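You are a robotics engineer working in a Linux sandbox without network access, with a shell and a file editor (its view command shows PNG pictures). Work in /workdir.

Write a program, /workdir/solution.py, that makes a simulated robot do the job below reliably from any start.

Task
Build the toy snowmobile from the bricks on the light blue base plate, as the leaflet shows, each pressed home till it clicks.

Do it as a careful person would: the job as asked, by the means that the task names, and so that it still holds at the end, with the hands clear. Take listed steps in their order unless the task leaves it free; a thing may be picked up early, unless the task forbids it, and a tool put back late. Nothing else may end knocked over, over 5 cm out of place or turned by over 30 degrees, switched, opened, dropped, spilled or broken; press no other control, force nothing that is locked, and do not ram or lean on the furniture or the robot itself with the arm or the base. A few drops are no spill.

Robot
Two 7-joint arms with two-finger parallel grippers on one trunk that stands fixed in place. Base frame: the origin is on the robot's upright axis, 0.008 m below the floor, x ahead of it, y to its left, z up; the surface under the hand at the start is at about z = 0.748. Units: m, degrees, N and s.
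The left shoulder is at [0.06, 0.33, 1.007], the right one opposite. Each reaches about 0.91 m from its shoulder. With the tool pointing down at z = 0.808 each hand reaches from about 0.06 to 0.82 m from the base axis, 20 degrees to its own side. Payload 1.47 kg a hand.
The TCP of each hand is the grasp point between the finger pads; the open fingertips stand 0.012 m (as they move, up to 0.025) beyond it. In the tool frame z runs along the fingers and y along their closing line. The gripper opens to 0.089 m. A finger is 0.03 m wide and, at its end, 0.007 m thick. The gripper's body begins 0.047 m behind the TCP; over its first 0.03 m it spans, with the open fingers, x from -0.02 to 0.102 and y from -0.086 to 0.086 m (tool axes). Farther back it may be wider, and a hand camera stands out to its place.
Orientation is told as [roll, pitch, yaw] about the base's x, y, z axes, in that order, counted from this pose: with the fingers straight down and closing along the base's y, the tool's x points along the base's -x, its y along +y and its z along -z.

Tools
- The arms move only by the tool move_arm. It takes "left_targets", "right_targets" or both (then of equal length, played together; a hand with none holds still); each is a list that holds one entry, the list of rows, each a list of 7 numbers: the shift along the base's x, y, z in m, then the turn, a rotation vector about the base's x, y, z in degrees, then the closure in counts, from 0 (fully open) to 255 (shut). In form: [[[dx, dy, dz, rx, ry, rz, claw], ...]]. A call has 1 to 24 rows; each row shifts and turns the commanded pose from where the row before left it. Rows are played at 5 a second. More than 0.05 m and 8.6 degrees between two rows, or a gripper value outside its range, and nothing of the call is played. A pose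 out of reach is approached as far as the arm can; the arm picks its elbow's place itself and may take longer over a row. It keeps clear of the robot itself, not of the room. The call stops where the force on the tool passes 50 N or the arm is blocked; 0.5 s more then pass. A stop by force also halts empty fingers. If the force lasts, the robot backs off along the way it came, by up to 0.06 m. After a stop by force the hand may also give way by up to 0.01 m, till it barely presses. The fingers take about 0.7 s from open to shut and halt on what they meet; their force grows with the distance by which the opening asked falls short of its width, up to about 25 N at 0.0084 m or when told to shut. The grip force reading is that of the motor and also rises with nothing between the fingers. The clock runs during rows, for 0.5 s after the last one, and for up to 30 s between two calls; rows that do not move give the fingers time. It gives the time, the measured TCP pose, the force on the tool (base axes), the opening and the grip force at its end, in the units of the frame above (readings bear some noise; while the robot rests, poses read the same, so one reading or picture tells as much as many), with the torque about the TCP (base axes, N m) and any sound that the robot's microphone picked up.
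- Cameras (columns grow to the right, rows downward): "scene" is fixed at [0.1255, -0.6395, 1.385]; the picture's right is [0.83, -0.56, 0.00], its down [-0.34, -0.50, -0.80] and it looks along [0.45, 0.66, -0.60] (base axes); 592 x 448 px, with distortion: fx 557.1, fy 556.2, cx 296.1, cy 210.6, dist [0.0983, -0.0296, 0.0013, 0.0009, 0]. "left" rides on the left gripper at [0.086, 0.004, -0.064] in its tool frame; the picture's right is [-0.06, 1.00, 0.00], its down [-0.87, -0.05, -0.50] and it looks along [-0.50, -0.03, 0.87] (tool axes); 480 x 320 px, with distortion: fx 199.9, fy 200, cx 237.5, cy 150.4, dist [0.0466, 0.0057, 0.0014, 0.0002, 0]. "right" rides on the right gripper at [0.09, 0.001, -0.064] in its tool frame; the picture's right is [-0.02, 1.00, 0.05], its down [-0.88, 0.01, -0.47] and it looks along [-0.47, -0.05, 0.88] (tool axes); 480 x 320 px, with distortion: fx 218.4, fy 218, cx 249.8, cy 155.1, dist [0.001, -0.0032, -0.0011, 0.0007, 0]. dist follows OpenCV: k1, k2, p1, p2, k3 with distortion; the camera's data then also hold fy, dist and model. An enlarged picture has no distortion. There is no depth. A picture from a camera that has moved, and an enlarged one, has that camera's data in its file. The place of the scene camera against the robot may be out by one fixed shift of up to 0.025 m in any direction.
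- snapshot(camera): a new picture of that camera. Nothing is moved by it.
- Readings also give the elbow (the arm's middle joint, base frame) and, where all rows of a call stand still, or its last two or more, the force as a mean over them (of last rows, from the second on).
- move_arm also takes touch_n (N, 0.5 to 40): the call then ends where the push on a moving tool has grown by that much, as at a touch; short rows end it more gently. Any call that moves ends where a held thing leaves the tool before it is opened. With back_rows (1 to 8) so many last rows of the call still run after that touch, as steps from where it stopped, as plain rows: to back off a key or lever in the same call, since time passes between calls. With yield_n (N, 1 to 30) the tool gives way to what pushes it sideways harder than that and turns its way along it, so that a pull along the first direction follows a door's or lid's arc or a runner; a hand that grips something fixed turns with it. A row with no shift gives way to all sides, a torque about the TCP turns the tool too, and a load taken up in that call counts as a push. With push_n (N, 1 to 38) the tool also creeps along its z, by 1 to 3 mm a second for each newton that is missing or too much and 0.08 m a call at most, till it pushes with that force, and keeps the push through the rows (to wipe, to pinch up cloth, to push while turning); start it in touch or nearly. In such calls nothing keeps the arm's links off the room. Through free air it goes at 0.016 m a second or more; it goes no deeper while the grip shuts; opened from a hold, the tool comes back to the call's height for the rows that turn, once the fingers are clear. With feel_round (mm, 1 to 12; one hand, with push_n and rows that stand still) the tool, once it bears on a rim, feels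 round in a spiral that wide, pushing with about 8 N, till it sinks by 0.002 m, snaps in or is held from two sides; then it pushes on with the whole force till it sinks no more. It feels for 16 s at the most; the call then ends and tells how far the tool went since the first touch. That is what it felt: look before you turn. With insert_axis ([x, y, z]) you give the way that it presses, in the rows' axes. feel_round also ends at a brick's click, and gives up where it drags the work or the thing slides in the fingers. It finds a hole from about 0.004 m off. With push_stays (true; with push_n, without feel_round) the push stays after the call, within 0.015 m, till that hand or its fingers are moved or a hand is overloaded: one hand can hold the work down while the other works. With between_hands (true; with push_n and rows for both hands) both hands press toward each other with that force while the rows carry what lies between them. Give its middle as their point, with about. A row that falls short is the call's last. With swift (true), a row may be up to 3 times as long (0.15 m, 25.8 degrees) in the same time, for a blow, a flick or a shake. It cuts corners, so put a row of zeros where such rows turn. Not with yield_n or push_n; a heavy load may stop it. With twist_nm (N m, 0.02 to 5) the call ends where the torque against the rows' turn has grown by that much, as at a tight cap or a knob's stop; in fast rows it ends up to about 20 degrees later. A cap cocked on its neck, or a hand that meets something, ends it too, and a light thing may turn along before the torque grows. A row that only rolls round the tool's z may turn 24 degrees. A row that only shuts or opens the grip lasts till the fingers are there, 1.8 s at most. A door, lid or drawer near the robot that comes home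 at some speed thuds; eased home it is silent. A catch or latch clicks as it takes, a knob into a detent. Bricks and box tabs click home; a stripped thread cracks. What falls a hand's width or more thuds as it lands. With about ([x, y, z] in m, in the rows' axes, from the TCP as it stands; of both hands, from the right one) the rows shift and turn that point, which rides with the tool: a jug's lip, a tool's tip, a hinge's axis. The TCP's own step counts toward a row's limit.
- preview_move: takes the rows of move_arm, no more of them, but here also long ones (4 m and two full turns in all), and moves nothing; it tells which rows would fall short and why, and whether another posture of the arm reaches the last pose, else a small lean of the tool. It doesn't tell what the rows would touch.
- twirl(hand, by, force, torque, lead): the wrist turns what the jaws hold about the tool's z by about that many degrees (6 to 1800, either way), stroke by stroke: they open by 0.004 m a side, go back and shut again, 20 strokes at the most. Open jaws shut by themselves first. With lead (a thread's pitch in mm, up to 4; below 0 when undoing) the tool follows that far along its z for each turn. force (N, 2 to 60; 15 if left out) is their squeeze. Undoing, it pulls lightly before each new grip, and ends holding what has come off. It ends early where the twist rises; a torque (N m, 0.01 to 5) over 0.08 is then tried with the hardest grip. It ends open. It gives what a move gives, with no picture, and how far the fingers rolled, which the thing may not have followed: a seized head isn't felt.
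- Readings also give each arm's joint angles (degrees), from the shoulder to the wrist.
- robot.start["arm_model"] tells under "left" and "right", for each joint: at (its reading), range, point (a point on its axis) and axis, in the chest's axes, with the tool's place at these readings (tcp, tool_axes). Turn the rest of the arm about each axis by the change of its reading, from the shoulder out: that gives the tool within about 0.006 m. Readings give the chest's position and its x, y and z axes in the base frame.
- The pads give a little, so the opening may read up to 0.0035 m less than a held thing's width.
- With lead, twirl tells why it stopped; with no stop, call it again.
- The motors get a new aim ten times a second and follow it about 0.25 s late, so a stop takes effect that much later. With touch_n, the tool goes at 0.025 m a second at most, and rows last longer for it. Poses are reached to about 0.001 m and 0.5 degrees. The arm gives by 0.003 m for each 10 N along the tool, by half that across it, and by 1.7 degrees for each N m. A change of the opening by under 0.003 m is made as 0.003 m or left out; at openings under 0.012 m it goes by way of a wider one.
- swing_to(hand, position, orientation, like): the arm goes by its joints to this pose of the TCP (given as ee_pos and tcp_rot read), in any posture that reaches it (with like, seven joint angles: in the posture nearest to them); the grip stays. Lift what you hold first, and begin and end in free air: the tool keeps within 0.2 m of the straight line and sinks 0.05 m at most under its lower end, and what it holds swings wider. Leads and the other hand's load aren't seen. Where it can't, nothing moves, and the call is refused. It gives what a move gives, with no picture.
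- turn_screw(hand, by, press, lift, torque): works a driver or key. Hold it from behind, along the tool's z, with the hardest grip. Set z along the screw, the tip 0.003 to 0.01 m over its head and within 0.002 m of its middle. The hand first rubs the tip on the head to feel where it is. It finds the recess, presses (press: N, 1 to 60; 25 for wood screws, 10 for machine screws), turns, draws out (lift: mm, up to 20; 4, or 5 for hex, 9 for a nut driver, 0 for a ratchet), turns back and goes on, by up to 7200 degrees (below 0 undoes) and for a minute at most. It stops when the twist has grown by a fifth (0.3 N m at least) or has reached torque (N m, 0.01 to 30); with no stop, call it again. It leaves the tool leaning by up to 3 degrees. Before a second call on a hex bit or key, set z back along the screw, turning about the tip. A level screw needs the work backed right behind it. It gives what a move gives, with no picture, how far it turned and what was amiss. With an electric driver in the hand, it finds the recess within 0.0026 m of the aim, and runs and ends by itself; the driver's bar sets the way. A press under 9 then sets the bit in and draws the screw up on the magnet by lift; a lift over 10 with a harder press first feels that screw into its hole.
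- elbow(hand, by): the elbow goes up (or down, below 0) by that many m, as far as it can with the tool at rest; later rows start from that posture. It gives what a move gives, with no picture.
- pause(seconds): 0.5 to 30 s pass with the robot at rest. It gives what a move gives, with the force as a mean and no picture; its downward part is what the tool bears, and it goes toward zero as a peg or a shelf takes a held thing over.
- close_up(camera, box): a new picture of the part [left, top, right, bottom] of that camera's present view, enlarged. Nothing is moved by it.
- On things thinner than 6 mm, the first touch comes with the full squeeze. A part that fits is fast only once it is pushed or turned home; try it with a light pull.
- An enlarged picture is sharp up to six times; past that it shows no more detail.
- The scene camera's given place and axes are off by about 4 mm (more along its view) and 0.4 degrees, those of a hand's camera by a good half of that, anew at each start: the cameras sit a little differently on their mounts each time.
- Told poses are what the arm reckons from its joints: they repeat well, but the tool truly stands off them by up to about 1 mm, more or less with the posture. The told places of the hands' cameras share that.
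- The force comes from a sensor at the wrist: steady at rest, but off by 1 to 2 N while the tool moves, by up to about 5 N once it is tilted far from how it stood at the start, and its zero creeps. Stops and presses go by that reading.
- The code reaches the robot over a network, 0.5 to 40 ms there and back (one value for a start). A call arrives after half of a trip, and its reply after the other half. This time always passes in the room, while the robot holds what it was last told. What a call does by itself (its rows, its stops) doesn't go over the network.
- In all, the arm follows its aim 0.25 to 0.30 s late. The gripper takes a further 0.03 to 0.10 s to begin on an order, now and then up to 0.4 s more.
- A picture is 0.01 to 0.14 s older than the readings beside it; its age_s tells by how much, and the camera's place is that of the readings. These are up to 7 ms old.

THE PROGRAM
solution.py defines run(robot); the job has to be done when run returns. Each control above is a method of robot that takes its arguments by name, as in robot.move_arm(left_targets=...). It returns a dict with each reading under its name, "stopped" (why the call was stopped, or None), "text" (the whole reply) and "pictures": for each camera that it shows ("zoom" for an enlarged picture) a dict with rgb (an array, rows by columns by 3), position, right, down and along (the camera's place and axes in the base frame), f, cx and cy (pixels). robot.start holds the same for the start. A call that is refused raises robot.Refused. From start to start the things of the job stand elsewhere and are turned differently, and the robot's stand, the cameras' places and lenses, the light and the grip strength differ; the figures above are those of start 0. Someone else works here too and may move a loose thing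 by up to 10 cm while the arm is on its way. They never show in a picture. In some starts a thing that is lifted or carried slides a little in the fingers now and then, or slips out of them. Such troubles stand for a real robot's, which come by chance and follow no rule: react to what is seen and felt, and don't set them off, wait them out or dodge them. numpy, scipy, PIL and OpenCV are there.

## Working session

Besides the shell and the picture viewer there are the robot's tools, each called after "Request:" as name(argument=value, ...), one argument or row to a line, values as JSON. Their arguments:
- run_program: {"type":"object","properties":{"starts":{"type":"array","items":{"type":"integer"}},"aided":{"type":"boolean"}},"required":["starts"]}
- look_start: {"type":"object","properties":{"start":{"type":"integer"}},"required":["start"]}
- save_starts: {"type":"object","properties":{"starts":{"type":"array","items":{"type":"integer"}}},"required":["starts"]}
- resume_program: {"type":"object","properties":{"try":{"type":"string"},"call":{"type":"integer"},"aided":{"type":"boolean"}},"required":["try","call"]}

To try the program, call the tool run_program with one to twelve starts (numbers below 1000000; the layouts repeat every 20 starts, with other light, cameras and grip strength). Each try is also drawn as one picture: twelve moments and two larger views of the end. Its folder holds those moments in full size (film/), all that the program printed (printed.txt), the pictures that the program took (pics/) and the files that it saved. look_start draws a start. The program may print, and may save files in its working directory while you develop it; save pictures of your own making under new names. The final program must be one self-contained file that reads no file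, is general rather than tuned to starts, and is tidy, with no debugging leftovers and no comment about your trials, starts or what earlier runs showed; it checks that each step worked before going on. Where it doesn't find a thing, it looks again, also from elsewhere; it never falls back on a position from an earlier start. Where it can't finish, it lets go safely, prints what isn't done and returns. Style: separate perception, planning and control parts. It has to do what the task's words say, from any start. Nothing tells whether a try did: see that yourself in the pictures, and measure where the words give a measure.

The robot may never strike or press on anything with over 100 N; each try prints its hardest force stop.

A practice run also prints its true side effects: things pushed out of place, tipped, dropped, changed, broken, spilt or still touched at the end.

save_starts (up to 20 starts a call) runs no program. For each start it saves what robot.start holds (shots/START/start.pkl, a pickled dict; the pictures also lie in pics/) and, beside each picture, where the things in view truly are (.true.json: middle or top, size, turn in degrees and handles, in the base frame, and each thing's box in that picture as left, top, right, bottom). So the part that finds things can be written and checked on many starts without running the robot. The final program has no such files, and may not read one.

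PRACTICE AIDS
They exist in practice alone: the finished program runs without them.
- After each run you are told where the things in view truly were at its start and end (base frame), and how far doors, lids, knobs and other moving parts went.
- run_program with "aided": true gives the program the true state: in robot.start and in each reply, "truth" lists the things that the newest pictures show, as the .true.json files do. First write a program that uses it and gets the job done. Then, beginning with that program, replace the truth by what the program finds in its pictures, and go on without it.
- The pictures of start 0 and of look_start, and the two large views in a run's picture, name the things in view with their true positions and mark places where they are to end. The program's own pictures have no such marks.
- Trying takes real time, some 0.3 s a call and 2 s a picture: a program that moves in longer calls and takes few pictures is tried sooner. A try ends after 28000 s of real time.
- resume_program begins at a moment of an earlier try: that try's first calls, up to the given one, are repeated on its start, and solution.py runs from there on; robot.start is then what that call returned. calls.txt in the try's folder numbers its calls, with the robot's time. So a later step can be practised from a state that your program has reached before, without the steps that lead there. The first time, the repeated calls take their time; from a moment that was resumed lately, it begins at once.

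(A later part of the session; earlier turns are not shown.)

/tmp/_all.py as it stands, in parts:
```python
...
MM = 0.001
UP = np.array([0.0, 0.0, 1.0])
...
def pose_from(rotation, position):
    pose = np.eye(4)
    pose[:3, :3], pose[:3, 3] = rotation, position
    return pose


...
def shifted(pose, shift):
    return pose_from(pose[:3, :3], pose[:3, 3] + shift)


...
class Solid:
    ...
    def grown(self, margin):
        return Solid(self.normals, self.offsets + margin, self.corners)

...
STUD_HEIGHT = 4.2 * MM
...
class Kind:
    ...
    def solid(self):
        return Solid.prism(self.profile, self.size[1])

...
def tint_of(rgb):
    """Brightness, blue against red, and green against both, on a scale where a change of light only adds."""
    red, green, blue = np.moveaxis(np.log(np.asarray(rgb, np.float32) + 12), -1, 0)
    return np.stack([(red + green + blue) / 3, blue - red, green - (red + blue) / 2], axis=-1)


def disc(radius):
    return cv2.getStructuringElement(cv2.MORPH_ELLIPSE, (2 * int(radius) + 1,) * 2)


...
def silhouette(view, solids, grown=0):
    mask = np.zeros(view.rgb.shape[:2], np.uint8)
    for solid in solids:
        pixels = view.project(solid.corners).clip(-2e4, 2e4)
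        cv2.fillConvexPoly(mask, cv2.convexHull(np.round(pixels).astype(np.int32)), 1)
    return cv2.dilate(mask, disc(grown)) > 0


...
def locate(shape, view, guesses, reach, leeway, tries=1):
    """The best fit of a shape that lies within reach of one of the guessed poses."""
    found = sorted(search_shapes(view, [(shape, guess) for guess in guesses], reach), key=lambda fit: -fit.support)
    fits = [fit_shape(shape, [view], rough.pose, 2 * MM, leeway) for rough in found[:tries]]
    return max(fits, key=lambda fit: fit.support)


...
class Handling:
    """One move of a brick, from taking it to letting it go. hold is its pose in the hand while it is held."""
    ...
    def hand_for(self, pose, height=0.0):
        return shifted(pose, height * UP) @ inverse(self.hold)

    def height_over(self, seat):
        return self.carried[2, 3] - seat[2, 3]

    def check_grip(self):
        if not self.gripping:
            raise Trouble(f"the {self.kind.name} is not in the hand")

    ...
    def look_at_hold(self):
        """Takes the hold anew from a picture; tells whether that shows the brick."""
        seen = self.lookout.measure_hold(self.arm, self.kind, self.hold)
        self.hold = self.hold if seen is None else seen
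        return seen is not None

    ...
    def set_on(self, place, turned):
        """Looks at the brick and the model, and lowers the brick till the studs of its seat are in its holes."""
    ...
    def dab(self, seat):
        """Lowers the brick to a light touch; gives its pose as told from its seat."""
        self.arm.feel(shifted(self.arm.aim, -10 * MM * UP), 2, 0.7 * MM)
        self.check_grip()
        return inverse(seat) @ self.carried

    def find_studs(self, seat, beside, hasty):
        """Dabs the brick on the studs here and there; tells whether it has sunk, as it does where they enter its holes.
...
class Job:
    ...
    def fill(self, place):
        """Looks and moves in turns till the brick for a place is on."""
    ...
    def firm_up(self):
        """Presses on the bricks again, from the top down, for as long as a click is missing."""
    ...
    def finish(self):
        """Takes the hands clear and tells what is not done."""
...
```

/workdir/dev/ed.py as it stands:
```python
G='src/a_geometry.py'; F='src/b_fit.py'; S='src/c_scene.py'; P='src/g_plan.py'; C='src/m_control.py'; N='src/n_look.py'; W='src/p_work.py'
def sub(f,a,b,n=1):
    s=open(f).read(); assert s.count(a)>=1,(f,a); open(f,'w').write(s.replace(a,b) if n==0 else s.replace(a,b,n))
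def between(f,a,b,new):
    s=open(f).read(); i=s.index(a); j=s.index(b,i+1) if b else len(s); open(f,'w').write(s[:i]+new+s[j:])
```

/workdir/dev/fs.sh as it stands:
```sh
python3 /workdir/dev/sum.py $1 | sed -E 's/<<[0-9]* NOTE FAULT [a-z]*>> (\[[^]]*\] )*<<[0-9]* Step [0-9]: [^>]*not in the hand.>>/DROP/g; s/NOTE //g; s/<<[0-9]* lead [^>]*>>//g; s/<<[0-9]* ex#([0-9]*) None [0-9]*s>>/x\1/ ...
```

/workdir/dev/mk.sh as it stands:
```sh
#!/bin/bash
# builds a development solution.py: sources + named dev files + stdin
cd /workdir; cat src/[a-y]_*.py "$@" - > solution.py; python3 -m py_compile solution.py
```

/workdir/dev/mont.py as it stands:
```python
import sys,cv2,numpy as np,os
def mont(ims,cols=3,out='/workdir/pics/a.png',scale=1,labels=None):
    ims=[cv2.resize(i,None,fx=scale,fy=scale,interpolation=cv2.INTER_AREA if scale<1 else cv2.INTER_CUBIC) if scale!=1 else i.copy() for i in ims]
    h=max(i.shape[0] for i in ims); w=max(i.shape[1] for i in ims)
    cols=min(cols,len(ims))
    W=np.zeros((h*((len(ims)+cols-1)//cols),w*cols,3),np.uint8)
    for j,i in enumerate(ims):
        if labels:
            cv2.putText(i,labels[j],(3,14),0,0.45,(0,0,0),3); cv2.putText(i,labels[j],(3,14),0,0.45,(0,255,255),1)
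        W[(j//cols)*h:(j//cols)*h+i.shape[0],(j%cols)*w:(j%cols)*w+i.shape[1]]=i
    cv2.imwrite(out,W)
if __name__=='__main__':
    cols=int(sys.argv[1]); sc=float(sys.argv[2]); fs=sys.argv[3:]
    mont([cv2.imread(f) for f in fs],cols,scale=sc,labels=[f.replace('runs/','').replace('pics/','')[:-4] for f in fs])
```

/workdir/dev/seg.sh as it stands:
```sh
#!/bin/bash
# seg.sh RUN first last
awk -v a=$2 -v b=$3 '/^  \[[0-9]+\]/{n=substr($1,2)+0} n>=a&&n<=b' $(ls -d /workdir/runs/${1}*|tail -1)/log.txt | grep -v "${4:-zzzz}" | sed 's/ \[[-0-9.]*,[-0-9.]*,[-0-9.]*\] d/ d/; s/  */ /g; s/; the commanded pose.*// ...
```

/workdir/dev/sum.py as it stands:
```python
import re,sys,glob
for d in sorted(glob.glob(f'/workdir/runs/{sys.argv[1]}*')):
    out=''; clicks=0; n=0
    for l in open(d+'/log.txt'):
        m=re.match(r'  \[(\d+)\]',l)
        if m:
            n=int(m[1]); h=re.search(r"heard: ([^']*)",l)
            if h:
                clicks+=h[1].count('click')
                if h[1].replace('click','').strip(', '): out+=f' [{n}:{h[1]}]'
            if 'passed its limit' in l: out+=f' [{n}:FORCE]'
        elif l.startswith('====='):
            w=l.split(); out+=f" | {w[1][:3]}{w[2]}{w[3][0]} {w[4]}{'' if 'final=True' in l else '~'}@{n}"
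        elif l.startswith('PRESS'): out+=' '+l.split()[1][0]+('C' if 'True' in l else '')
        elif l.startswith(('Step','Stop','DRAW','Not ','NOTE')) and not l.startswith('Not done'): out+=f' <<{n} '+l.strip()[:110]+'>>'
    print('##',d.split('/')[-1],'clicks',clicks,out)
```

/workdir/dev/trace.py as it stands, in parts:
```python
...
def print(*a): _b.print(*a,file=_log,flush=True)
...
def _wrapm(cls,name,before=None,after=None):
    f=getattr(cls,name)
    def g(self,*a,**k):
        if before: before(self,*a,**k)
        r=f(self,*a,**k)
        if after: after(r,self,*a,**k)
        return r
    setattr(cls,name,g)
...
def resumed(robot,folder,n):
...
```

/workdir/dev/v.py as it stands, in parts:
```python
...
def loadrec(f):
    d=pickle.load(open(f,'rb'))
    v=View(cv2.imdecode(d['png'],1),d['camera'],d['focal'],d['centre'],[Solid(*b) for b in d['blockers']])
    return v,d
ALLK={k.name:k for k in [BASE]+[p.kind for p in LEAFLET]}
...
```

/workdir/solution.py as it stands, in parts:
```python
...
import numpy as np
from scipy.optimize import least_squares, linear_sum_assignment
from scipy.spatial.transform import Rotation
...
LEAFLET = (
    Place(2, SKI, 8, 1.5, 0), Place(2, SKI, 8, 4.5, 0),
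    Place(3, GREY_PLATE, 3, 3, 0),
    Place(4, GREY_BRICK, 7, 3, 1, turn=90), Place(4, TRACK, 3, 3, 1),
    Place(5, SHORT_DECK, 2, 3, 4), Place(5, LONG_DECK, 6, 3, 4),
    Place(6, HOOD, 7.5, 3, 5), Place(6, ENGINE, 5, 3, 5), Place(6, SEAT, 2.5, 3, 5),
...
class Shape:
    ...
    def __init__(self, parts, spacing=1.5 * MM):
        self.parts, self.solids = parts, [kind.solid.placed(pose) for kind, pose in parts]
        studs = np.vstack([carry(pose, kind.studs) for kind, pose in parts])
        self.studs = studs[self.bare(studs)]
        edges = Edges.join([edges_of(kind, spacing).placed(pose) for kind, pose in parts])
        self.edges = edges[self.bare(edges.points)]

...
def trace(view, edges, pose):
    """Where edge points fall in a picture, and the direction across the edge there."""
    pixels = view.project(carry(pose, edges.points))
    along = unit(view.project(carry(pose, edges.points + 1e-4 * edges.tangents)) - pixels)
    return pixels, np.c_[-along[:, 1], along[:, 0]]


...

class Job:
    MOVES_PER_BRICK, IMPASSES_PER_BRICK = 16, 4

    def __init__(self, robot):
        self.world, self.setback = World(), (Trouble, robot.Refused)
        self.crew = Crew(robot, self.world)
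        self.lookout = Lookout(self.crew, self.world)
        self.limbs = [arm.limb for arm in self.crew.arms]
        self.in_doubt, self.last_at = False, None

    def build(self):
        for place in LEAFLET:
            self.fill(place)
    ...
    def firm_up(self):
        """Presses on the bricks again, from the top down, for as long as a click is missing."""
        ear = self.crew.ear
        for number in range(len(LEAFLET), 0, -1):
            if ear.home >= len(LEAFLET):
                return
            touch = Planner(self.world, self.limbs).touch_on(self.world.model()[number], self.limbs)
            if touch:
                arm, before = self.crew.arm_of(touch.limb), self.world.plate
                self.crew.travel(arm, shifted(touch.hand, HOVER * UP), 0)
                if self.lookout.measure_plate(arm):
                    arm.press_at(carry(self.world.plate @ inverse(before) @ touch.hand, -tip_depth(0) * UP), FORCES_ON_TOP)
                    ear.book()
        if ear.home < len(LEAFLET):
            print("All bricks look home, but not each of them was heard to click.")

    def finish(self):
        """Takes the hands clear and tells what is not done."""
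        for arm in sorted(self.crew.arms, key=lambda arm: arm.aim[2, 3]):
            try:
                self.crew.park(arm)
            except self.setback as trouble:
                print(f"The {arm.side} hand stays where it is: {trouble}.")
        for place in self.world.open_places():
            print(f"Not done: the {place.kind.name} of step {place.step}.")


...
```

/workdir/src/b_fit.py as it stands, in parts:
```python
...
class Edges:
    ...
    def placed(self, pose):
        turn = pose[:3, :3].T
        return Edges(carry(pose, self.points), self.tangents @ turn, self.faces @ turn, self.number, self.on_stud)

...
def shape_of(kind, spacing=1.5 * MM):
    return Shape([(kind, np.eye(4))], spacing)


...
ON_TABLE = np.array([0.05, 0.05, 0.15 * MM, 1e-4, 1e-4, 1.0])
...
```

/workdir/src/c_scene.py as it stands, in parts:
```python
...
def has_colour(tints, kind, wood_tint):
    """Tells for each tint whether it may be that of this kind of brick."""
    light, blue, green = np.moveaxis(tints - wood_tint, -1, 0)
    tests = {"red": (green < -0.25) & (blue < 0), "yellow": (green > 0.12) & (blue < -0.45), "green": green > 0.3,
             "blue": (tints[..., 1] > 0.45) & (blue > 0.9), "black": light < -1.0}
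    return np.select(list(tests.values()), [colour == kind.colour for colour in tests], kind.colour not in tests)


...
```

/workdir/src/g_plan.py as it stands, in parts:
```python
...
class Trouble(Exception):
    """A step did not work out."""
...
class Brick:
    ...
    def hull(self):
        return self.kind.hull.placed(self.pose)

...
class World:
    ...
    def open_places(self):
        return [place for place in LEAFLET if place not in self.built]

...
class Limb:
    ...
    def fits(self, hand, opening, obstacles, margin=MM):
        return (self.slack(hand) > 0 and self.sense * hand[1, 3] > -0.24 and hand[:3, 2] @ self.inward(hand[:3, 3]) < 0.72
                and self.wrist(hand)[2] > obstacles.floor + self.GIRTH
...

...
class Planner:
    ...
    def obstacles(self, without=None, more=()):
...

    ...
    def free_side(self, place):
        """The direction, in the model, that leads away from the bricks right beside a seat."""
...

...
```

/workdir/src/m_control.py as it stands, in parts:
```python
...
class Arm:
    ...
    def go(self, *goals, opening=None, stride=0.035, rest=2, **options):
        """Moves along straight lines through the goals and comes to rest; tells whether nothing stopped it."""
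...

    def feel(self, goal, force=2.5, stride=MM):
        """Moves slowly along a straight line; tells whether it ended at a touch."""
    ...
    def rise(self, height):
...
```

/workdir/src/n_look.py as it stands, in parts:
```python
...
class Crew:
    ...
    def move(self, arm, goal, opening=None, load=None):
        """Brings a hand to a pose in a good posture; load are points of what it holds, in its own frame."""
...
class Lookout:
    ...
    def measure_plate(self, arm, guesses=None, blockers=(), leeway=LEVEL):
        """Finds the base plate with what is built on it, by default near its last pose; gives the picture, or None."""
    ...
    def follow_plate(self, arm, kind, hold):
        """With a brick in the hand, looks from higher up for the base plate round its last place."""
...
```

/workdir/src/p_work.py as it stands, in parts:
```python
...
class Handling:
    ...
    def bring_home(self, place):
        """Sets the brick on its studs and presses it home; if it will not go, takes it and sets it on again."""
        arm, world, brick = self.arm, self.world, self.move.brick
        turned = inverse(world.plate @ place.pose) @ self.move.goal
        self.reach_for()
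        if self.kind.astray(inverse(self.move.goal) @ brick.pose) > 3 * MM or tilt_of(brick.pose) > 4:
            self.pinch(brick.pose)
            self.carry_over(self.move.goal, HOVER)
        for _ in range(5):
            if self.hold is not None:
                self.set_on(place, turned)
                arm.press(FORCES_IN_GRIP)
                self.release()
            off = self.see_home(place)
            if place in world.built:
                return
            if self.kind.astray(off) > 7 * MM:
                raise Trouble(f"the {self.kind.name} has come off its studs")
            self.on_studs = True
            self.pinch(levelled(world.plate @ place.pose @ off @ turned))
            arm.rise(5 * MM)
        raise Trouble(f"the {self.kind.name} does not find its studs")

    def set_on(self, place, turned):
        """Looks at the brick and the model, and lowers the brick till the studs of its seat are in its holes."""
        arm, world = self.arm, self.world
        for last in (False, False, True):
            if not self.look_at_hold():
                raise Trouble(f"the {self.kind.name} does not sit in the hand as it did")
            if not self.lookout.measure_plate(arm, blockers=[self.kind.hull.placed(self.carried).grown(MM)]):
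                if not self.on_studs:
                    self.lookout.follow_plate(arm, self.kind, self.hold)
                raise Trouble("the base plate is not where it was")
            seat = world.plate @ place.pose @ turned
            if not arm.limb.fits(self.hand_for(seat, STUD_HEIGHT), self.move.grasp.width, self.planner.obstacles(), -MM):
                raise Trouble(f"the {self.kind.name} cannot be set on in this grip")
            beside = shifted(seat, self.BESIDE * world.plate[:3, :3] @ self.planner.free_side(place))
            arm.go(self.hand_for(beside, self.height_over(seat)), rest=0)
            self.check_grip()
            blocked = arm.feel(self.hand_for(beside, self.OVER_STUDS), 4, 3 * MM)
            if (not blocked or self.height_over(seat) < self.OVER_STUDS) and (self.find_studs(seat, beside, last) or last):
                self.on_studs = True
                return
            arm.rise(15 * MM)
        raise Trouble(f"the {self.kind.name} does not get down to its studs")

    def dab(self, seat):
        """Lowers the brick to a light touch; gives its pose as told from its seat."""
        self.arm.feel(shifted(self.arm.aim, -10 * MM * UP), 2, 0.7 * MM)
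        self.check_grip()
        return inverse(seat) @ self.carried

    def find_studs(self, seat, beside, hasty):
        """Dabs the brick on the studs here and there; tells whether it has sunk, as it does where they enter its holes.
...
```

```bash
cd /workdir && dev/seg.sh 036_start41 402 440 '^loc#[0-9]* [2-9]' | sed "s/{'touch_n': \([0-9.]*\)}/t\1/; s/ d\[[^]]*\]//" | grep -v 't2 STOP' | cut -c1-110; dev/seg.sh 036_start43 154 157 | cut -c1-140; dev/seg.sh 036_start51 203 209 | cut -c1-170
```

```text
 [403] l [525.6 -9.4 852.9] F[0.2,-0.1,-0.3] w31.7 
 [404] l [525.9 -9.2 824.5] F[-0.2,-0.2,0.0] w31.7 t4 
 dab [-0.35 2.43 2.54] [ 0.07 0.08 -0.05]
 [406] l [526.4 -6.4 824.9] F[0.2,-0.2,-0.7] w31.7 
 dab [ 0.41 -0.06 2.23] [ 0.07 -0.02 -0.05]
 [408] l [526.9 -7.5 825.2] F[-0.4,0.1,0.0] w31.7 
 dab [-0.01 -0. 2.34] [ 0.07 -0.02 -0.05]
 [410] l [526.9 -7.2 825.4] F[0.6,-0.2,-0.8] w31.7 
 dab [-0.12 0.29 2.32] [-0.33 0.18 -0.06]
 [412] l [527.2 -6.3 825.1] F[0.1,-0.4,-0.7] w31.7 
 dab [-0.19 -0.36 2.48] [-0.03 -0.42 -0.05]
 [414] l [526.3 -7.4 825.2] F[0.4,0.2,-0.3] w31.7 
 dab [0.14 0.62 2.04] [ 0.07 -0.02 -0.05]
 [416] l [526.5 -5.7 825.3] F[0.1,0.1,0.1] w31.7 
 dab [ 0.74 -0.77 2.42] [ 0.17 -0.02 -0.05]
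 [418] l [527.6 -7.2 824.9] F[0.2,0.0,0.1] w31.7 
 dab [-1.16 -0.08 2.46] [ 0.17 -0.02 -0.05]
 [420] l [525.5 -6.5 825. ] F[-0.1,-0.4,-0.3] w31.7 
 dab [1.1 0.61 1.61] [-0.33 0.08 0.44]
 found True
 [422] l [525.5 -7. 820.1] F[2.2,-0.4,8.3] w31.7 
 [423] l [525.2 -6.6 817.8] F[1.9,-1.0,10.9] w31.7 
 [424] l [525.3 -6.5 817.7] F[3.2,-1.7,15.1] w31.7 
 [425] l [525.3 -6.4 817.6] F[1.2,-1.0,20.5] w31.7 ['heard: click']
 [426] l [525.2 -6.4 817.6] F[1.0,-0.3,24.4] w31.7 
 [427] l [525. -6.2 817.8] F[0.0,0.1,0.9] w31.7 ['heard: pop']
PRESS grip False
 [428] l [524.9 -6.1 817.6] F[0.2,-0.3,0.1] w39.6 
 [429] l [524.5 -6.6 853.2] F[-0.1,-0.2,0.0] w39.6 
loc#103 12 [534.57 -13.57 731.82] [ 0.03 -0.04 143.02] s0.80 o0.81 n1770 0.2s
 plate [534.56 -13.57 731.84] [ 0.05 -0.06 143.02] s0.80 o0.81 n1770 moved 0.9
loc#104 1 [521.4 -3.87 789.88] [ -0.17 -1.6 143.26] s0.76 o0.83 n310 0.1s
 off [0.41 0.22 0.42] [-0.23 -1.53 0.24]
 [432] l [524.4 -6.5 853. ] F[0.0,-0.2,-0.1] w0.0 
 [433] l [527.8 -8.6 844.7] F[-0.2,0.2,-0.1] w0.0 
 [434] l [528.2 -9. 836.9] F[0.1,0.0,0.6] w0.0 t2.5 STOP 
 [435] l [528.2 -8.9 836.7] F[0.8,0.3,11.2] w0.0 
 [436] l [528. -8.8 836.5] F[0.3,0.3,20.9] w0.0 ['heard: click']
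 [437] l [527.8 -8.8 836.3] F[0.0,0.3,27.4] w0.0 
 [438] l [527.5 -8.9 836.7] F[-0.2,0.1,0.8] w0.0 
PRESS top True
 [439] l [527.7 -9.3 856.2] F[-0.1,0.1,-0.3] w0.0 
 [440] l [527.7 -9.3 856.3] F[-0.2,0.1,-0.2] w49.9 
loc#105 12 [534.31 -13.48 731.93] [ 0.03 -0.04 143. ] s0.79 o0.81 n1805 0.2s
 plate [534.3 -13.48 731.94] [ 0.04 -0.07 143. ] s0.80 o0.81 n1805 moved 0.3
loc#106 1 [521.12 -3.76 789.72] [ 0.09 -1. 143.15] s0.77 o0.84 n310 0.1s
 off [0.44 0.21 0.16] [ 0.05 -0.93 0.15]
state 442
===== yellow 2x2 brick L final=True cost 0.0 hold [ -0. 0. -27.99] [ 0. -0. 180.] from [401.6 259.95 731.6 ] [
 [154] l [675.3 363.8 788.7] d[-0.1 -0.3 0. ] F[-0.1,0.0,0.2] w31.6 
 [155] l [676. 364.2 767.7] d[0.6 0.1 0. ] F[0.0,0.1,0.9] w31.6 {'touch_n': 4} STOP 
 [156] l [676.1 364.3 767.7] d[0.7 0.2 0. ] F[0.0,0.0,0.9] w31.6 
 [157] l [675.1 363.6 802. ] d[-0.3 -0.5 -0.7] F[0.1,0.0,0.2] w31.6 
Step 2: the fingers met something on their way down to the black 1x4 plate.
 [203] r [426.7 53.2 763.4] d[-0.4 0.1 -0.3] F[-0.5,-0.4,0.6] w31.6 
 [204] r [ 501.2 -207. 811.5] d[0. 0. 0.] F[-0.7,-0.3,0.5] w0.0 STOP ['stopped in row 14 (right hand): the held thing left the tool
 [205] r [ 501.6 -206.7 811.3] d[ 0.4 0.3 -0.2] F[-0.7,-0.4,0.5] w40.0 
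 [206] r [ 501.2 -206.6 846.5] d[0. 0.4 0. ] F[-0.6,-0.5,0.3] w40.0 
Step 4: the right hand was stopped on its way: stopped in row 14 (right hand): the held thing left the tool
 [207] r [ 391.9 -255.5 1069.6] d[-0.3 0.4 -0.4] F[-0.5,-0.5,0.2] w88.8 
loc#61 5 [ 578.79 -153.45 736.53] [-0. -0. 91.32] s0.84 o0.83 n2354 0.2s
 plate [ 578.79 -153.45 736.53] [-0. -0.01 91.32] s0.84 o0.83 n2354 moved 1.0
loc#62 5 [ 578.8 -153.45 736.53] [-0. -0.01 91.32] s0.84 o0.83 n2354 0.1s
rec#63 [ 369. -703.] 68 None 2.6s
 lead 53 black 2x4 brick
rec#64 [ 438. -204.] 43 ('black 2x4 brick', '[ 447.46 -208.31 736.78] [-0. 0. 81.06] s0.80 o0.84 n386') 1.8s
 lead 83 red 2x3 slope
rec#65 [629. 73.] 40 ('red 2x3 slope', '[625.82 75.72 736.79] [ 0. -0. 169.07] s0.69 o0.67 n245') 1.6s
 lead 44 black 2x3 brick
rec#66 [ 498. -452.] 39 ('black 2x3 brick', '[ 500.73 -456.32 736.79] [ 0. 0. -6.6] s0.69 o0.73 n342') 1.3s
 lead 114 red 2x2 brick
rec#67 [ 580. -421.] 35 ('red 2x2 brick', '[ 578.84 -426.69 736.79] [ 0. 0. 93.95] s0.79 o0.80 n259') 1.5s
 lead 108 yellow 2x2 brick
rec#68 [449. -33.] 32 ('yellow 2x2 brick', '[453.52 -32.84 736.79] [-0. -0. 43.92] s0.83 o0.75 n225') 0.6s
 lead 80 white 2x2 slope
rec#69 [525. -1.] 31 ('white 2x2 slope', '[528.82 8.6 736.79] [-0. -0. 69.19] s0.70 o0.78 n226') 0.6s
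 lead 116 red 2x2 plate
rec#70 [ 520. -274.] 23 ('red 2x2 plate', '[ 522.8 -273.84 736.8 ] [ 0. 0. 18.87] s0.84 o0.79 n234') 1.0s
rec#71 [ 497. -661.] 31 None 0.4s
```

```bash
cd /workdir && grep -a "black 1x4 plate', \|grey 2x4 plate', " runs/036_start43/log.txt | cut -c1-170; dev/seg.sh 036_start43 150 153 | cut -c1-140; cat > /tmp/t.py <<'E'
exec(open('/workdir/dev/v.py').read())
import re
def tint(view,kind,pose,wood):
    inside = cv2.erode(silhouette(view, [kind.solid.placed(pose)]).astype(np.uint8), disc(2)) > 0
    tints = tint_of(view.rgb[inside & ~silhouette(view, view.blockers, 5)])
    return np.median(tints[tints[:, 0] <= np.median(tints[:, 0])], axis=0)-wood
R={}
for run in sorted(glob.glob('runs/03[0146]_*')):
    for l in open(run+'/log.txt'):
        m=re.match(r"rec#(\d+) .*\('([^']*)', '\[([^]]*)\] \[([^]]*)\]",l)
        if m and m[2].split()[0] in('black','grey','white'):
            v,d=loadrec(f'{run}/rec{int(m[1]):03d}.pkl'); p=pose_from(Rotation.from_euler('xyz',list(map(float,m[4].split())),degrees=True).as_matrix(),np.array(list(map(float,m[3].split())))/1000)
            R.setdefault(m[2],[]).append((round(float(tint(v,ALLK[m[2]],p,d['wood'])[0]),2),run[5:],int(m[1])))
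for k,r in R.items():
    r.sort(); print(k,len(r),np.percentile([x[0] for x in r],[0,5,25,50,75,95,100]),r[-1] if 'black' in k else r[0])
E
python3 /tmp/t.py
```

```text
rec#29 [676. 366.] 37 ('black 1x4 plate', '[675.47 365.33 732.89] [  0.    -0.   126.04] s0.71 o0.73 n247') 1.9s
rec#32 [569. 234.] 38 ('black 1x4 plate', '[574.27 239.96 732.9 ] [-0.   -0.   87.16] s0.78 o0.92 n243') 1.5s
rec#83 [676. 366.] 38 ('grey 2x4 plate', '[680.83 369.51 732.88] [  0.    -0.   126.17] s0.76 o0.82 n376') 2.0s
rec#86 [488. 298.] 35 ('black 1x4 plate', '[491.36 298.88 732.89] [-0.    0.   74.14] s0.82 o0.89 n264') 1.4s
 [152] l [675.1 365.2 794.3] d[-0.4 -0.1 -0.2] F[-0.1,-0.2,0.2] w31.6 
loc#77 1 [675.43 364.08 732.15] [ -0. -0. 125.89] s0.63 o0.58 n214 0.1s
 lead 60 black 1x4 plate
black 2x4 brick 55 [-2.42  -2.27  -2.205 -2.17  -2.06  -1.828 -1.73 ] (-1.73, '034_start33', 55)
black 2x3 brick 76 [-2.3    -2.2725 -2.1825 -2.105  -1.9475 -1.845  -1.63  ] (-1.63, '030_start40', 24)
white 2x2 slope 80 [-0.21   -0.1105  0.05    0.18    0.36    0.531   0.73  ] (-0.21, '034_start30', 273)
grey 2x4 plate 53 [-0.94  -0.894 -0.81  -0.76  -0.59  -0.058  0.08 ] (-0.94, '031_start37', 19)
black 1x4 plate 106 [-2.47   -2.37   -2.31   -2.14   -1.9525 -1.755  -1.21  ] (-1.21, '036_start43', 29)
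grey 2x4 brick 54 [-0.96   -0.927  -0.8075 -0.71   -0.5475 -0.3475 -0.12  ] (-0.96, '030_start37', 199)
```

```bash
cd /workdir && cat > /tmp/t2.py <<'E'
exec(open('/tmp/t.py').read().split('R={}')[0])
R={}
for run in sorted(glob.glob('runs/03[0146]_*')+glob.glob('runs/02[79]_*')):
    P={}
    for l in open(run+'/log.txt'):
        m=re.match(r"rec#(\d+) .*\('([^']*)', '\[([^]]*)\] \[([^]]*)\]",l)
        if m and m[2].split()[0] in('black','grey'):
            p=pose_from(Rotation.from_euler('xyz',list(map(float,m[4].split())),degrees=True).as_matrix(),np.array(list(map(float,m[3].split())))/1000)
            P[(m[2],round(p[0,3]*50),round(p[1,3]*50))]=p
    for f in sorted(glob.glob(run+'/rec*.pkl'))[:60]:
        v,d=loadrec(f)
        for (k,_,_),p in P.items():
            if np.linalg.norm(p[:2,3]-d['middle'][:2])<0.03 and not ('43' in run and 'black 1x4' in k and p[0,3]>0.66):
                fit=locate(shape_of(ALLK[k]),v,[p],5*MM,ON_TABLE)
                if fit.support>0.55: R.setdefault(k,[]).append((round(float(tint(v,ALLK[k],fit.pose,d['wood'])[0]),2),f[5:-4]))
for k,r in R.items():
    r.sort(); print(k,len(r),np.percentile([x[0] for x in r],[0,5,25,50,75,95,100]),r[-4:] if 'black' in k else r[:4])
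E
python3 /tmp/t2.py
```

```text
black 2x4 brick 40 [-2.42   -2.2725 -2.19   -2.145  -1.96   -1.7995 -1.74  ] [(-1.84, '030_start34/rec032'), (-1.8, '036_start51/rec064'), (-1.79, '034_start33/rec032'), (-1.74, '034_start33/rec055')]
grey 2x4 brick 32 [-0.95   -0.8835 -0.74   -0.595  -0.4475 -0.241  -0.14  ] [(-0.95, '030_start35/rec027'), (-0.9, '030_start37/rec021'), (-0.87, '030_start37/rec073'), (-0.85, '031_start37/rec028')]
grey 2x4 plate 45 [-1.06  -0.886 -0.78  -0.64  -0.33  -0.01   0.08 ] [(-1.06, '036_start43/rec029'), (-0.94, '031_start37/rec019'), (-0.89, '030_start37/rec012'), (-0.87, '036_start42/rec029')]
black 1x4 plate 76 [-2.51   -2.37   -2.23   -2.05   -1.8975 -1.7    -1.57  ] [(-1.7, '030_start39/rec031'), (-1.69, '036_start41/rec028'), (-1.66, '036_start41/rec029'), (-1.57, '030_start34/rec029')]
black 2x3 brick 59 [-2.3   -2.281 -2.16  -2.06  -1.96  -1.709 -1.29 ] [(-1.71, '036_start47/rec023'), (-1.7, '027_start27/rec030'), (-1.63, '030_start40/rec024'), (-1.29, '027_start28/rec021')]
```

```bash
cd /workdir && python3 - <<'E'
exec(open('dev/ed.py').read())
sub(S,'"black": light < -1.0','"black": light < -1.35')
between(W,"    def set_on(self","    def dab(self",'''    def set_on(self, place, turned):
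        """Looks at the brick and the model, and lowers the brick till the studs of its seat are in its holes.

        Studs that have gone in unnoticed make the model come up with the brick; it is then set back as it was.
        """
        arm, world, touch = self.arm, self.world, None
        for last in (False, False, True):
            held = self.look_at_hold()
            if not self.lookout.measure_plate(arm, blockers=[self.kind.hull.placed(self.carried).grown(MM)]):
                if touch is not None and arm.feel(shifted(touch, -3 * MM * UP)):
                    return
                if not self.on_studs:
                    self.lookout.follow_plate(arm, self.kind, self.hold)
                raise Trouble("the base plate is not where it was")
            if not held:
                raise Trouble(f"the {self.kind.name} does not sit in the hand as it did")
            seat = world.plate @ place.pose @ turned
            if not arm.limb.fits(self.hand_for(seat, STUD_HEIGHT), self.move.grasp.width, self.planner.obstacles(), -MM):
                raise Trouble(f"the {self.kind.name} cannot be set on in this grip")
            beside = shifted(seat, self.BESIDE * world.plate[:3, :3] @ self.planner.free_side(place))
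            arm.go(self.hand_for(beside, self.height_over(seat)), rest=0)
            self.check_grip()
            if not arm.feel(self.hand_for(beside, self.OVER_STUDS), 4, 3 * MM) or self.height_over(seat) < self.OVER_STUDS:
                if self.find_studs(seat, beside, last) or last:
                    return
                touch = arm.aim
            arm.rise(15 * MM)
        raise Trouble(f"the {self.kind.name} does not get down to its studs")

''')
sub(W,'''                self.set_on(place, turned)
''','''                self.set_on(place, turned)
                self.on_studs = True
''')
E
ls runs/036_start49/state*; dev/mk.sh dev/trace.py <<'E'
Handling.SUNK=0.01
def _run(robot):
    job=resumed(robot,'036_start49',256)
    for p in job.world.open_places(): job.fill(p)
    job.firm_up()
    job.finish()
E
```

```text
runs/036_start49/state107.pkl
runs/036_start49/state143.pkl
runs/036_start49/state180.pkl
runs/036_start49/state201.pkl
runs/036_start49/state225.pkl
runs/036_start49/state254.pkl
runs/036_start49/state70.pkl
```

```bash
cd /workdir && grep -n "unnoticed\|light < -1" src/*.py | cut -c1-140; grep -n "on_studs" src/p_work.py | cut -c1-120; dev/mk.sh dev/trace.py <<'E'
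Handling.SUNK=0.01
def _run(robot):
    job=resumed(robot,'036_start49',254)
    for p in job.world.open_places(): job.fill(p)
    job.firm_up()
    job.finish()
E
```

```text
src/c_scene.py:162:             "blue": (tints[..., 1] > 0.45) & (blue > 0.9), "black": light < -1.35}
src/p_work.py:115:        Studs that have gone in unnoticed make the model come up with the brick; it is then set back as it was.
18:        self.hold, self.on_studs = None, False
99:                self.on_studs = True
107:            self.on_studs = True
123:                if not self.on_studs:
194:        if self.hold is not None and self.gripping and not self.on_studs:
```

Request:
resume_program(
  try="036_start49",
  call=254,
)

```text
start 49: the program ran to its end; ended at 1065 s after 437 calls; force stops 0; side effects: none; picture: runs/037_start49/film.png
truly, at the start (base frame, m): light blue base plate middle [0.669, -0.009, 0.749], turned 91.0 degrees; black one-by-four building plate middle [0.482, 0.266, 0.749], turned 129.0 degrees; black one-by-four building plate middle [0.697, -0.243, 0.749], turned 101.0 degrees; grey two-by-four building plate middle [0.615, 0.327, 0.749], turned -42.0 degrees; black two-by-four brick middle [0.532, -0.048, 0.755], turned 78.0 degrees; grey two-by-four brick middle [0.687, 0.235, 0.755], turned 101.0 degrees; red two-by-six building plate middle [0.551, 0.227, 0.749], turned -98.0 degrees; red two-by-two building plate middle [0.628, -0.291, 0.749], turned 130.0 degrees; black two-by-three brick middle [0.721, 0.135, 0.755], turned -109.0 degrees; red two-by-two brick middle [0.516, 0.113, 0.755], turned 72.0 degrees; red two-by-three sloped brick middle [0.552, -0.229, 0.755], turned -71.0 degrees; white two-by-two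 sloped brick middle [0.661, 0.129, 0.755], turned 85.0 degrees; green two-by-two brick middle [0.633, 0.18, 0.755], turned 75.0 degrees; yellow two-by-two brick middle [0.553, -0.33, 0.755], turned -93.0 degrees
truly, at the end (base frame, m): light blue base plate middle [0.656, -0.013, 0.749], turned 88.0 degrees; black one-by-four building plate middle [0.682, 0.034, 0.755], turned 88.0 degrees; black one-by-four building plate middle [0.634, 0.036, 0.755], turned 88.0 degrees; grey two-by-four building plate middle [0.655, -0.045, 0.755], turned -92.0 degrees; black two-by-four brick middle [0.655, -0.045, 0.768], turned 88.0 degrees; grey two-by-four brick middle [0.657, 0.019, 0.768], turned -2.0 degrees; red two-by-six building plate middle [0.657, 0.003, 0.781], turned -92.0 degrees; red two-by-two building plate middle [0.654, -0.061, 0.781], turned 178.0 degrees; black two-by-three brick middle [0.654, -0.053, 0.794], turned -92.0 degrees; red two-by-two brick middle [0.656, -0.013, 0.794], turned 88.0 degrees; red two-by-three sloped brick middle [0.658, 0.027, 0.794], turned 88.0 degrees; white two-by-two sloped brick middle [0.657, 0.003, 0.813], turned 88.0 degrees; green two-by-two brick middle [0.654, -0.045, 0.813], turned 88.0 degrees; yellow two-by-two brick middle [0.654, -0.044, 0.832], turned -92.0 degrees; white peg tub middle [0.568, -0.611, 0.764], turned -135.0 degrees
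```

```bash
cd /workdir && dev/fs.sh 037; grep -a -A5 'found False' runs/037_start49/log.txt | grep -a '^   plate\|touch_n' | sed 's/  */ /g' | cut -c1-120 | head -30
```

```text
## 037_start49 clicks 7  | red2x6p L@0 g tC | red2x3s R@56 gC | red2x2b L@124 gC | bla2x3b L@167 gC | gre2x2b L@234 gC | whi2x2s L@300 gC | yel2x2b R@367 gC
 plate [667.29 -12.31 742.6 ] [-0. -0. 89.86] s0.32 o0.33 n1017 moved 3.8
 [36] l [666.2 7.2 805.7] [-0.3,-0.1,-88.9] d[ 0.5 -0.1 0. ] F[-0.5,0.4,1.4] w31.7 {'touch_n': 2.5} STOP 
 plate [665.4 -8.45 743.96] [-0.01 -0.01 90.14] s0.80 o0.83 n1136 moved 1.1
 plate [665.91 -8.63 744.19] [-0.01 -0.01 89.77] s0.78 o0.81 n1131 moved 0.6
 plate [662.02 46.59 744.06] [ 0. 0. 89.79] s0.31 o0.27 n817 moved 55.4
 [161] l [665.4 -9. 814.2] [0.0,0.2,89.5] d[ 0.2 -0.3 0. ] F[0.1,0.7,0.7] w31.7 {'touch_n': 2.5} STOP 
 plate [665.2 -8.43 744.31] [-0.05 0.03 89.02] s0.82 o0.86 n1234 moved 0.3
 plate [664.35 -7.83 744.21] [-0.06 0.02 89.12] s0.83 o0.85 n1222 moved 1.0
 plate [664.17 -8.14 744.53] [-0.03 0.04 88.93] s0.81 o0.75 n1182 moved 0.9
 plate [663.63 -7.75 744.45] [-0.02 0.03 88.39] s0.81 o0.74 n1182 moved 0.7
 plate [661.75 -8.4 744.47] [-0.06 0.06 87.71] s0.84 o0.83 n1464 moved 1.0
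 plate [660.93 -8.57 744.37] [-0.09 0.07 87.72] s0.84 o0.82 n1451 moved 0.8
 plate [659.49 -10.15 744.17] [-0.04 0.02 87.43] s0.82 o0.78 n1260 moved 1.1
 plate [658.58 -10.94 744.24] [-0.05 0.02 87.45] s0.83 o0.79 n1251 moved 1.2
```

```bash
cd /workdir && python3 - <<'E'
exec(open('dev/ed.py').read())
if "self.parts, self.solids" in open(F).read():
    sub(F,"self.parts, self.solids = parts, [kind.solid.placed(pose) for kind, pose in parts]","self.solids = [kind.solid.placed(pose) for kind, pose in parts]")
    open('dev/trace.py','a').write("_wrapm(Shape,'__init__',before=lambda s,parts,*a: setattr(s,'parts',parts))\n")
E
dev/mk.sh </dev/null; python3 - <<'E'
import ast,re,collections
src=open('/workdir/solution.py').read(); t=ast.parse(src)
used=collections.Counter()
for n in ast.walk(t):
    if isinstance(n,ast.Name) and isinstance(n.ctx,ast.Load): used[n.id]+=1
    if isinstance(n,ast.Attribute) and isinstance(n.ctx,ast.Load): used[n.attr]+=1
defs=set()
for n in ast.walk(t):
    if isinstance(n,(ast.FunctionDef,ast.ClassDef)): defs.add(n.name)
    if isinstance(n,ast.Name) and isinstance(n.ctx,ast.Store): defs.add(n.id)
    if isinstance(n,ast.Attribute) and isinstance(n.ctx,ast.Store): defs.add(n.attr)
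    if isinstance(n,ast.alias): defs.add(n.asname or n.name)
    if isinstance(n,ast.arg): defs.add(n.arg)
    if isinstance(n,ast.ExceptHandler) and n.name: defs.add(n.name)
import builtins
print('unused',sorted(d for d in defs if not used[d]))
print('undefined',sorted({n.id for n in ast.walk(t) if isinstance(n,ast.Name)}-defs-set(dir(builtins))))
print(len(src.splitlines()),max(map(len,src.splitlines())),re.findall(r'.*(?:open\(|truth|pickle|imread|imwrite).*',src))
E
grep -n "print(" solution.py | cut -c1-130; head -3 runs/036_start41/calls.txt | cut -c1-250; grep -c click runs/036_start41/calls.txt
```

```text
unused ['_', '__getitem__', '__init__', '__len__', 'linear_sum_assignment']
undefined []
2218 125 []
2123:                print(f"Step {place.step}: {trouble}.")
2199:            print("All bricks look home, but not each of them was heard to click.")
2207:                print(f"The {arm.side} hand stays where it is: {trouble}.")
2209:            print(f"Not done: the {place.kind.name} of step {place.step}.")
2217:        print(f"Stopping: {trouble}.")
1 1.6 s move_arm
2 1.6 s close_up
3 1.8 s close_up
0
```

```bash
cd /workdir && python3 - <<'E'
exec(open('dev/ed.py').read())
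sub(G,"import least_squares, linear_sum_assignment","import least_squares")
sub(W,'''class Job:
    MOVES_PER_BRICK, IMPASSES_PER_BRICK = 16, 4
''','''class Job:
    """Fills the leaflet's places in their order. After a setback of any kind, it looks at everything afresh."""
    MOVES_PER_BRICK, IMPASSES_PER_BRICK = 16, 4
    UNREADABLE_PICTURE = (cv2.error, ValueError)
''')
sub(W,"(Trouble, robot.Refused)","(Trouble, robot.Refused, *self.UNREADABLE_PICTURE)")
sub(W,'''        if ear.home < len(LEAFLET):
            print("All bricks look home, but not each of them was heard to click.")
''','')
sub(W,'''        for place in self.world.open_places():
            print(f"Not done''','''        print(f"Of {len(LEAFLET)} bricks, {len(self.world.built)} are on, and {self.crew.ear.home} were heard to click home.")
        for place in self.world.open_places():
            print(f"Not done''')
sub(W,'"""Takes the hands clear and tells what is not done."""','"""Takes the hands clear and tells what is done and what is not."""')
E
dev/mk.sh </dev/null; cp -r src keep/src_038; tail -28 solution.py
```

```text
                return
            touch = Planner(self.world, self.limbs).touch_on(self.world.model()[number], self.limbs)
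            if touch:
                arm, before = self.crew.arm_of(touch.limb), self.world.plate
                self.crew.travel(arm, shifted(touch.hand, HOVER * UP), 0)
                if self.lookout.measure_plate(arm):
                    arm.press_at(carry(self.world.plate @ inverse(before) @ touch.hand, -tip_depth(0) * UP), FORCES_ON_TOP)
                    ear.book()

    def finish(self):
        """Takes the hands clear and tells what is done and what is not."""
        for arm in sorted(self.crew.arms, key=lambda arm: arm.aim[2, 3]):
            try:
                self.crew.park(arm)
            except self.setback as trouble:
                print(f"The {arm.side} hand stays where it is: {trouble}.")
        print(f"Of {len(LEAFLET)} bricks, {len(self.world.built)} are on, and {self.crew.ear.home} were heard to click home.")
        for place in self.world.open_places():
            print(f"Not done: the {place.kind.name} of step {place.step}.")


def run(robot):
    job = Job(robot)
    try:
        job.build()
    except job.setback as trouble:
        print(f"Stopping: {trouble}.")
    job.finish()
```

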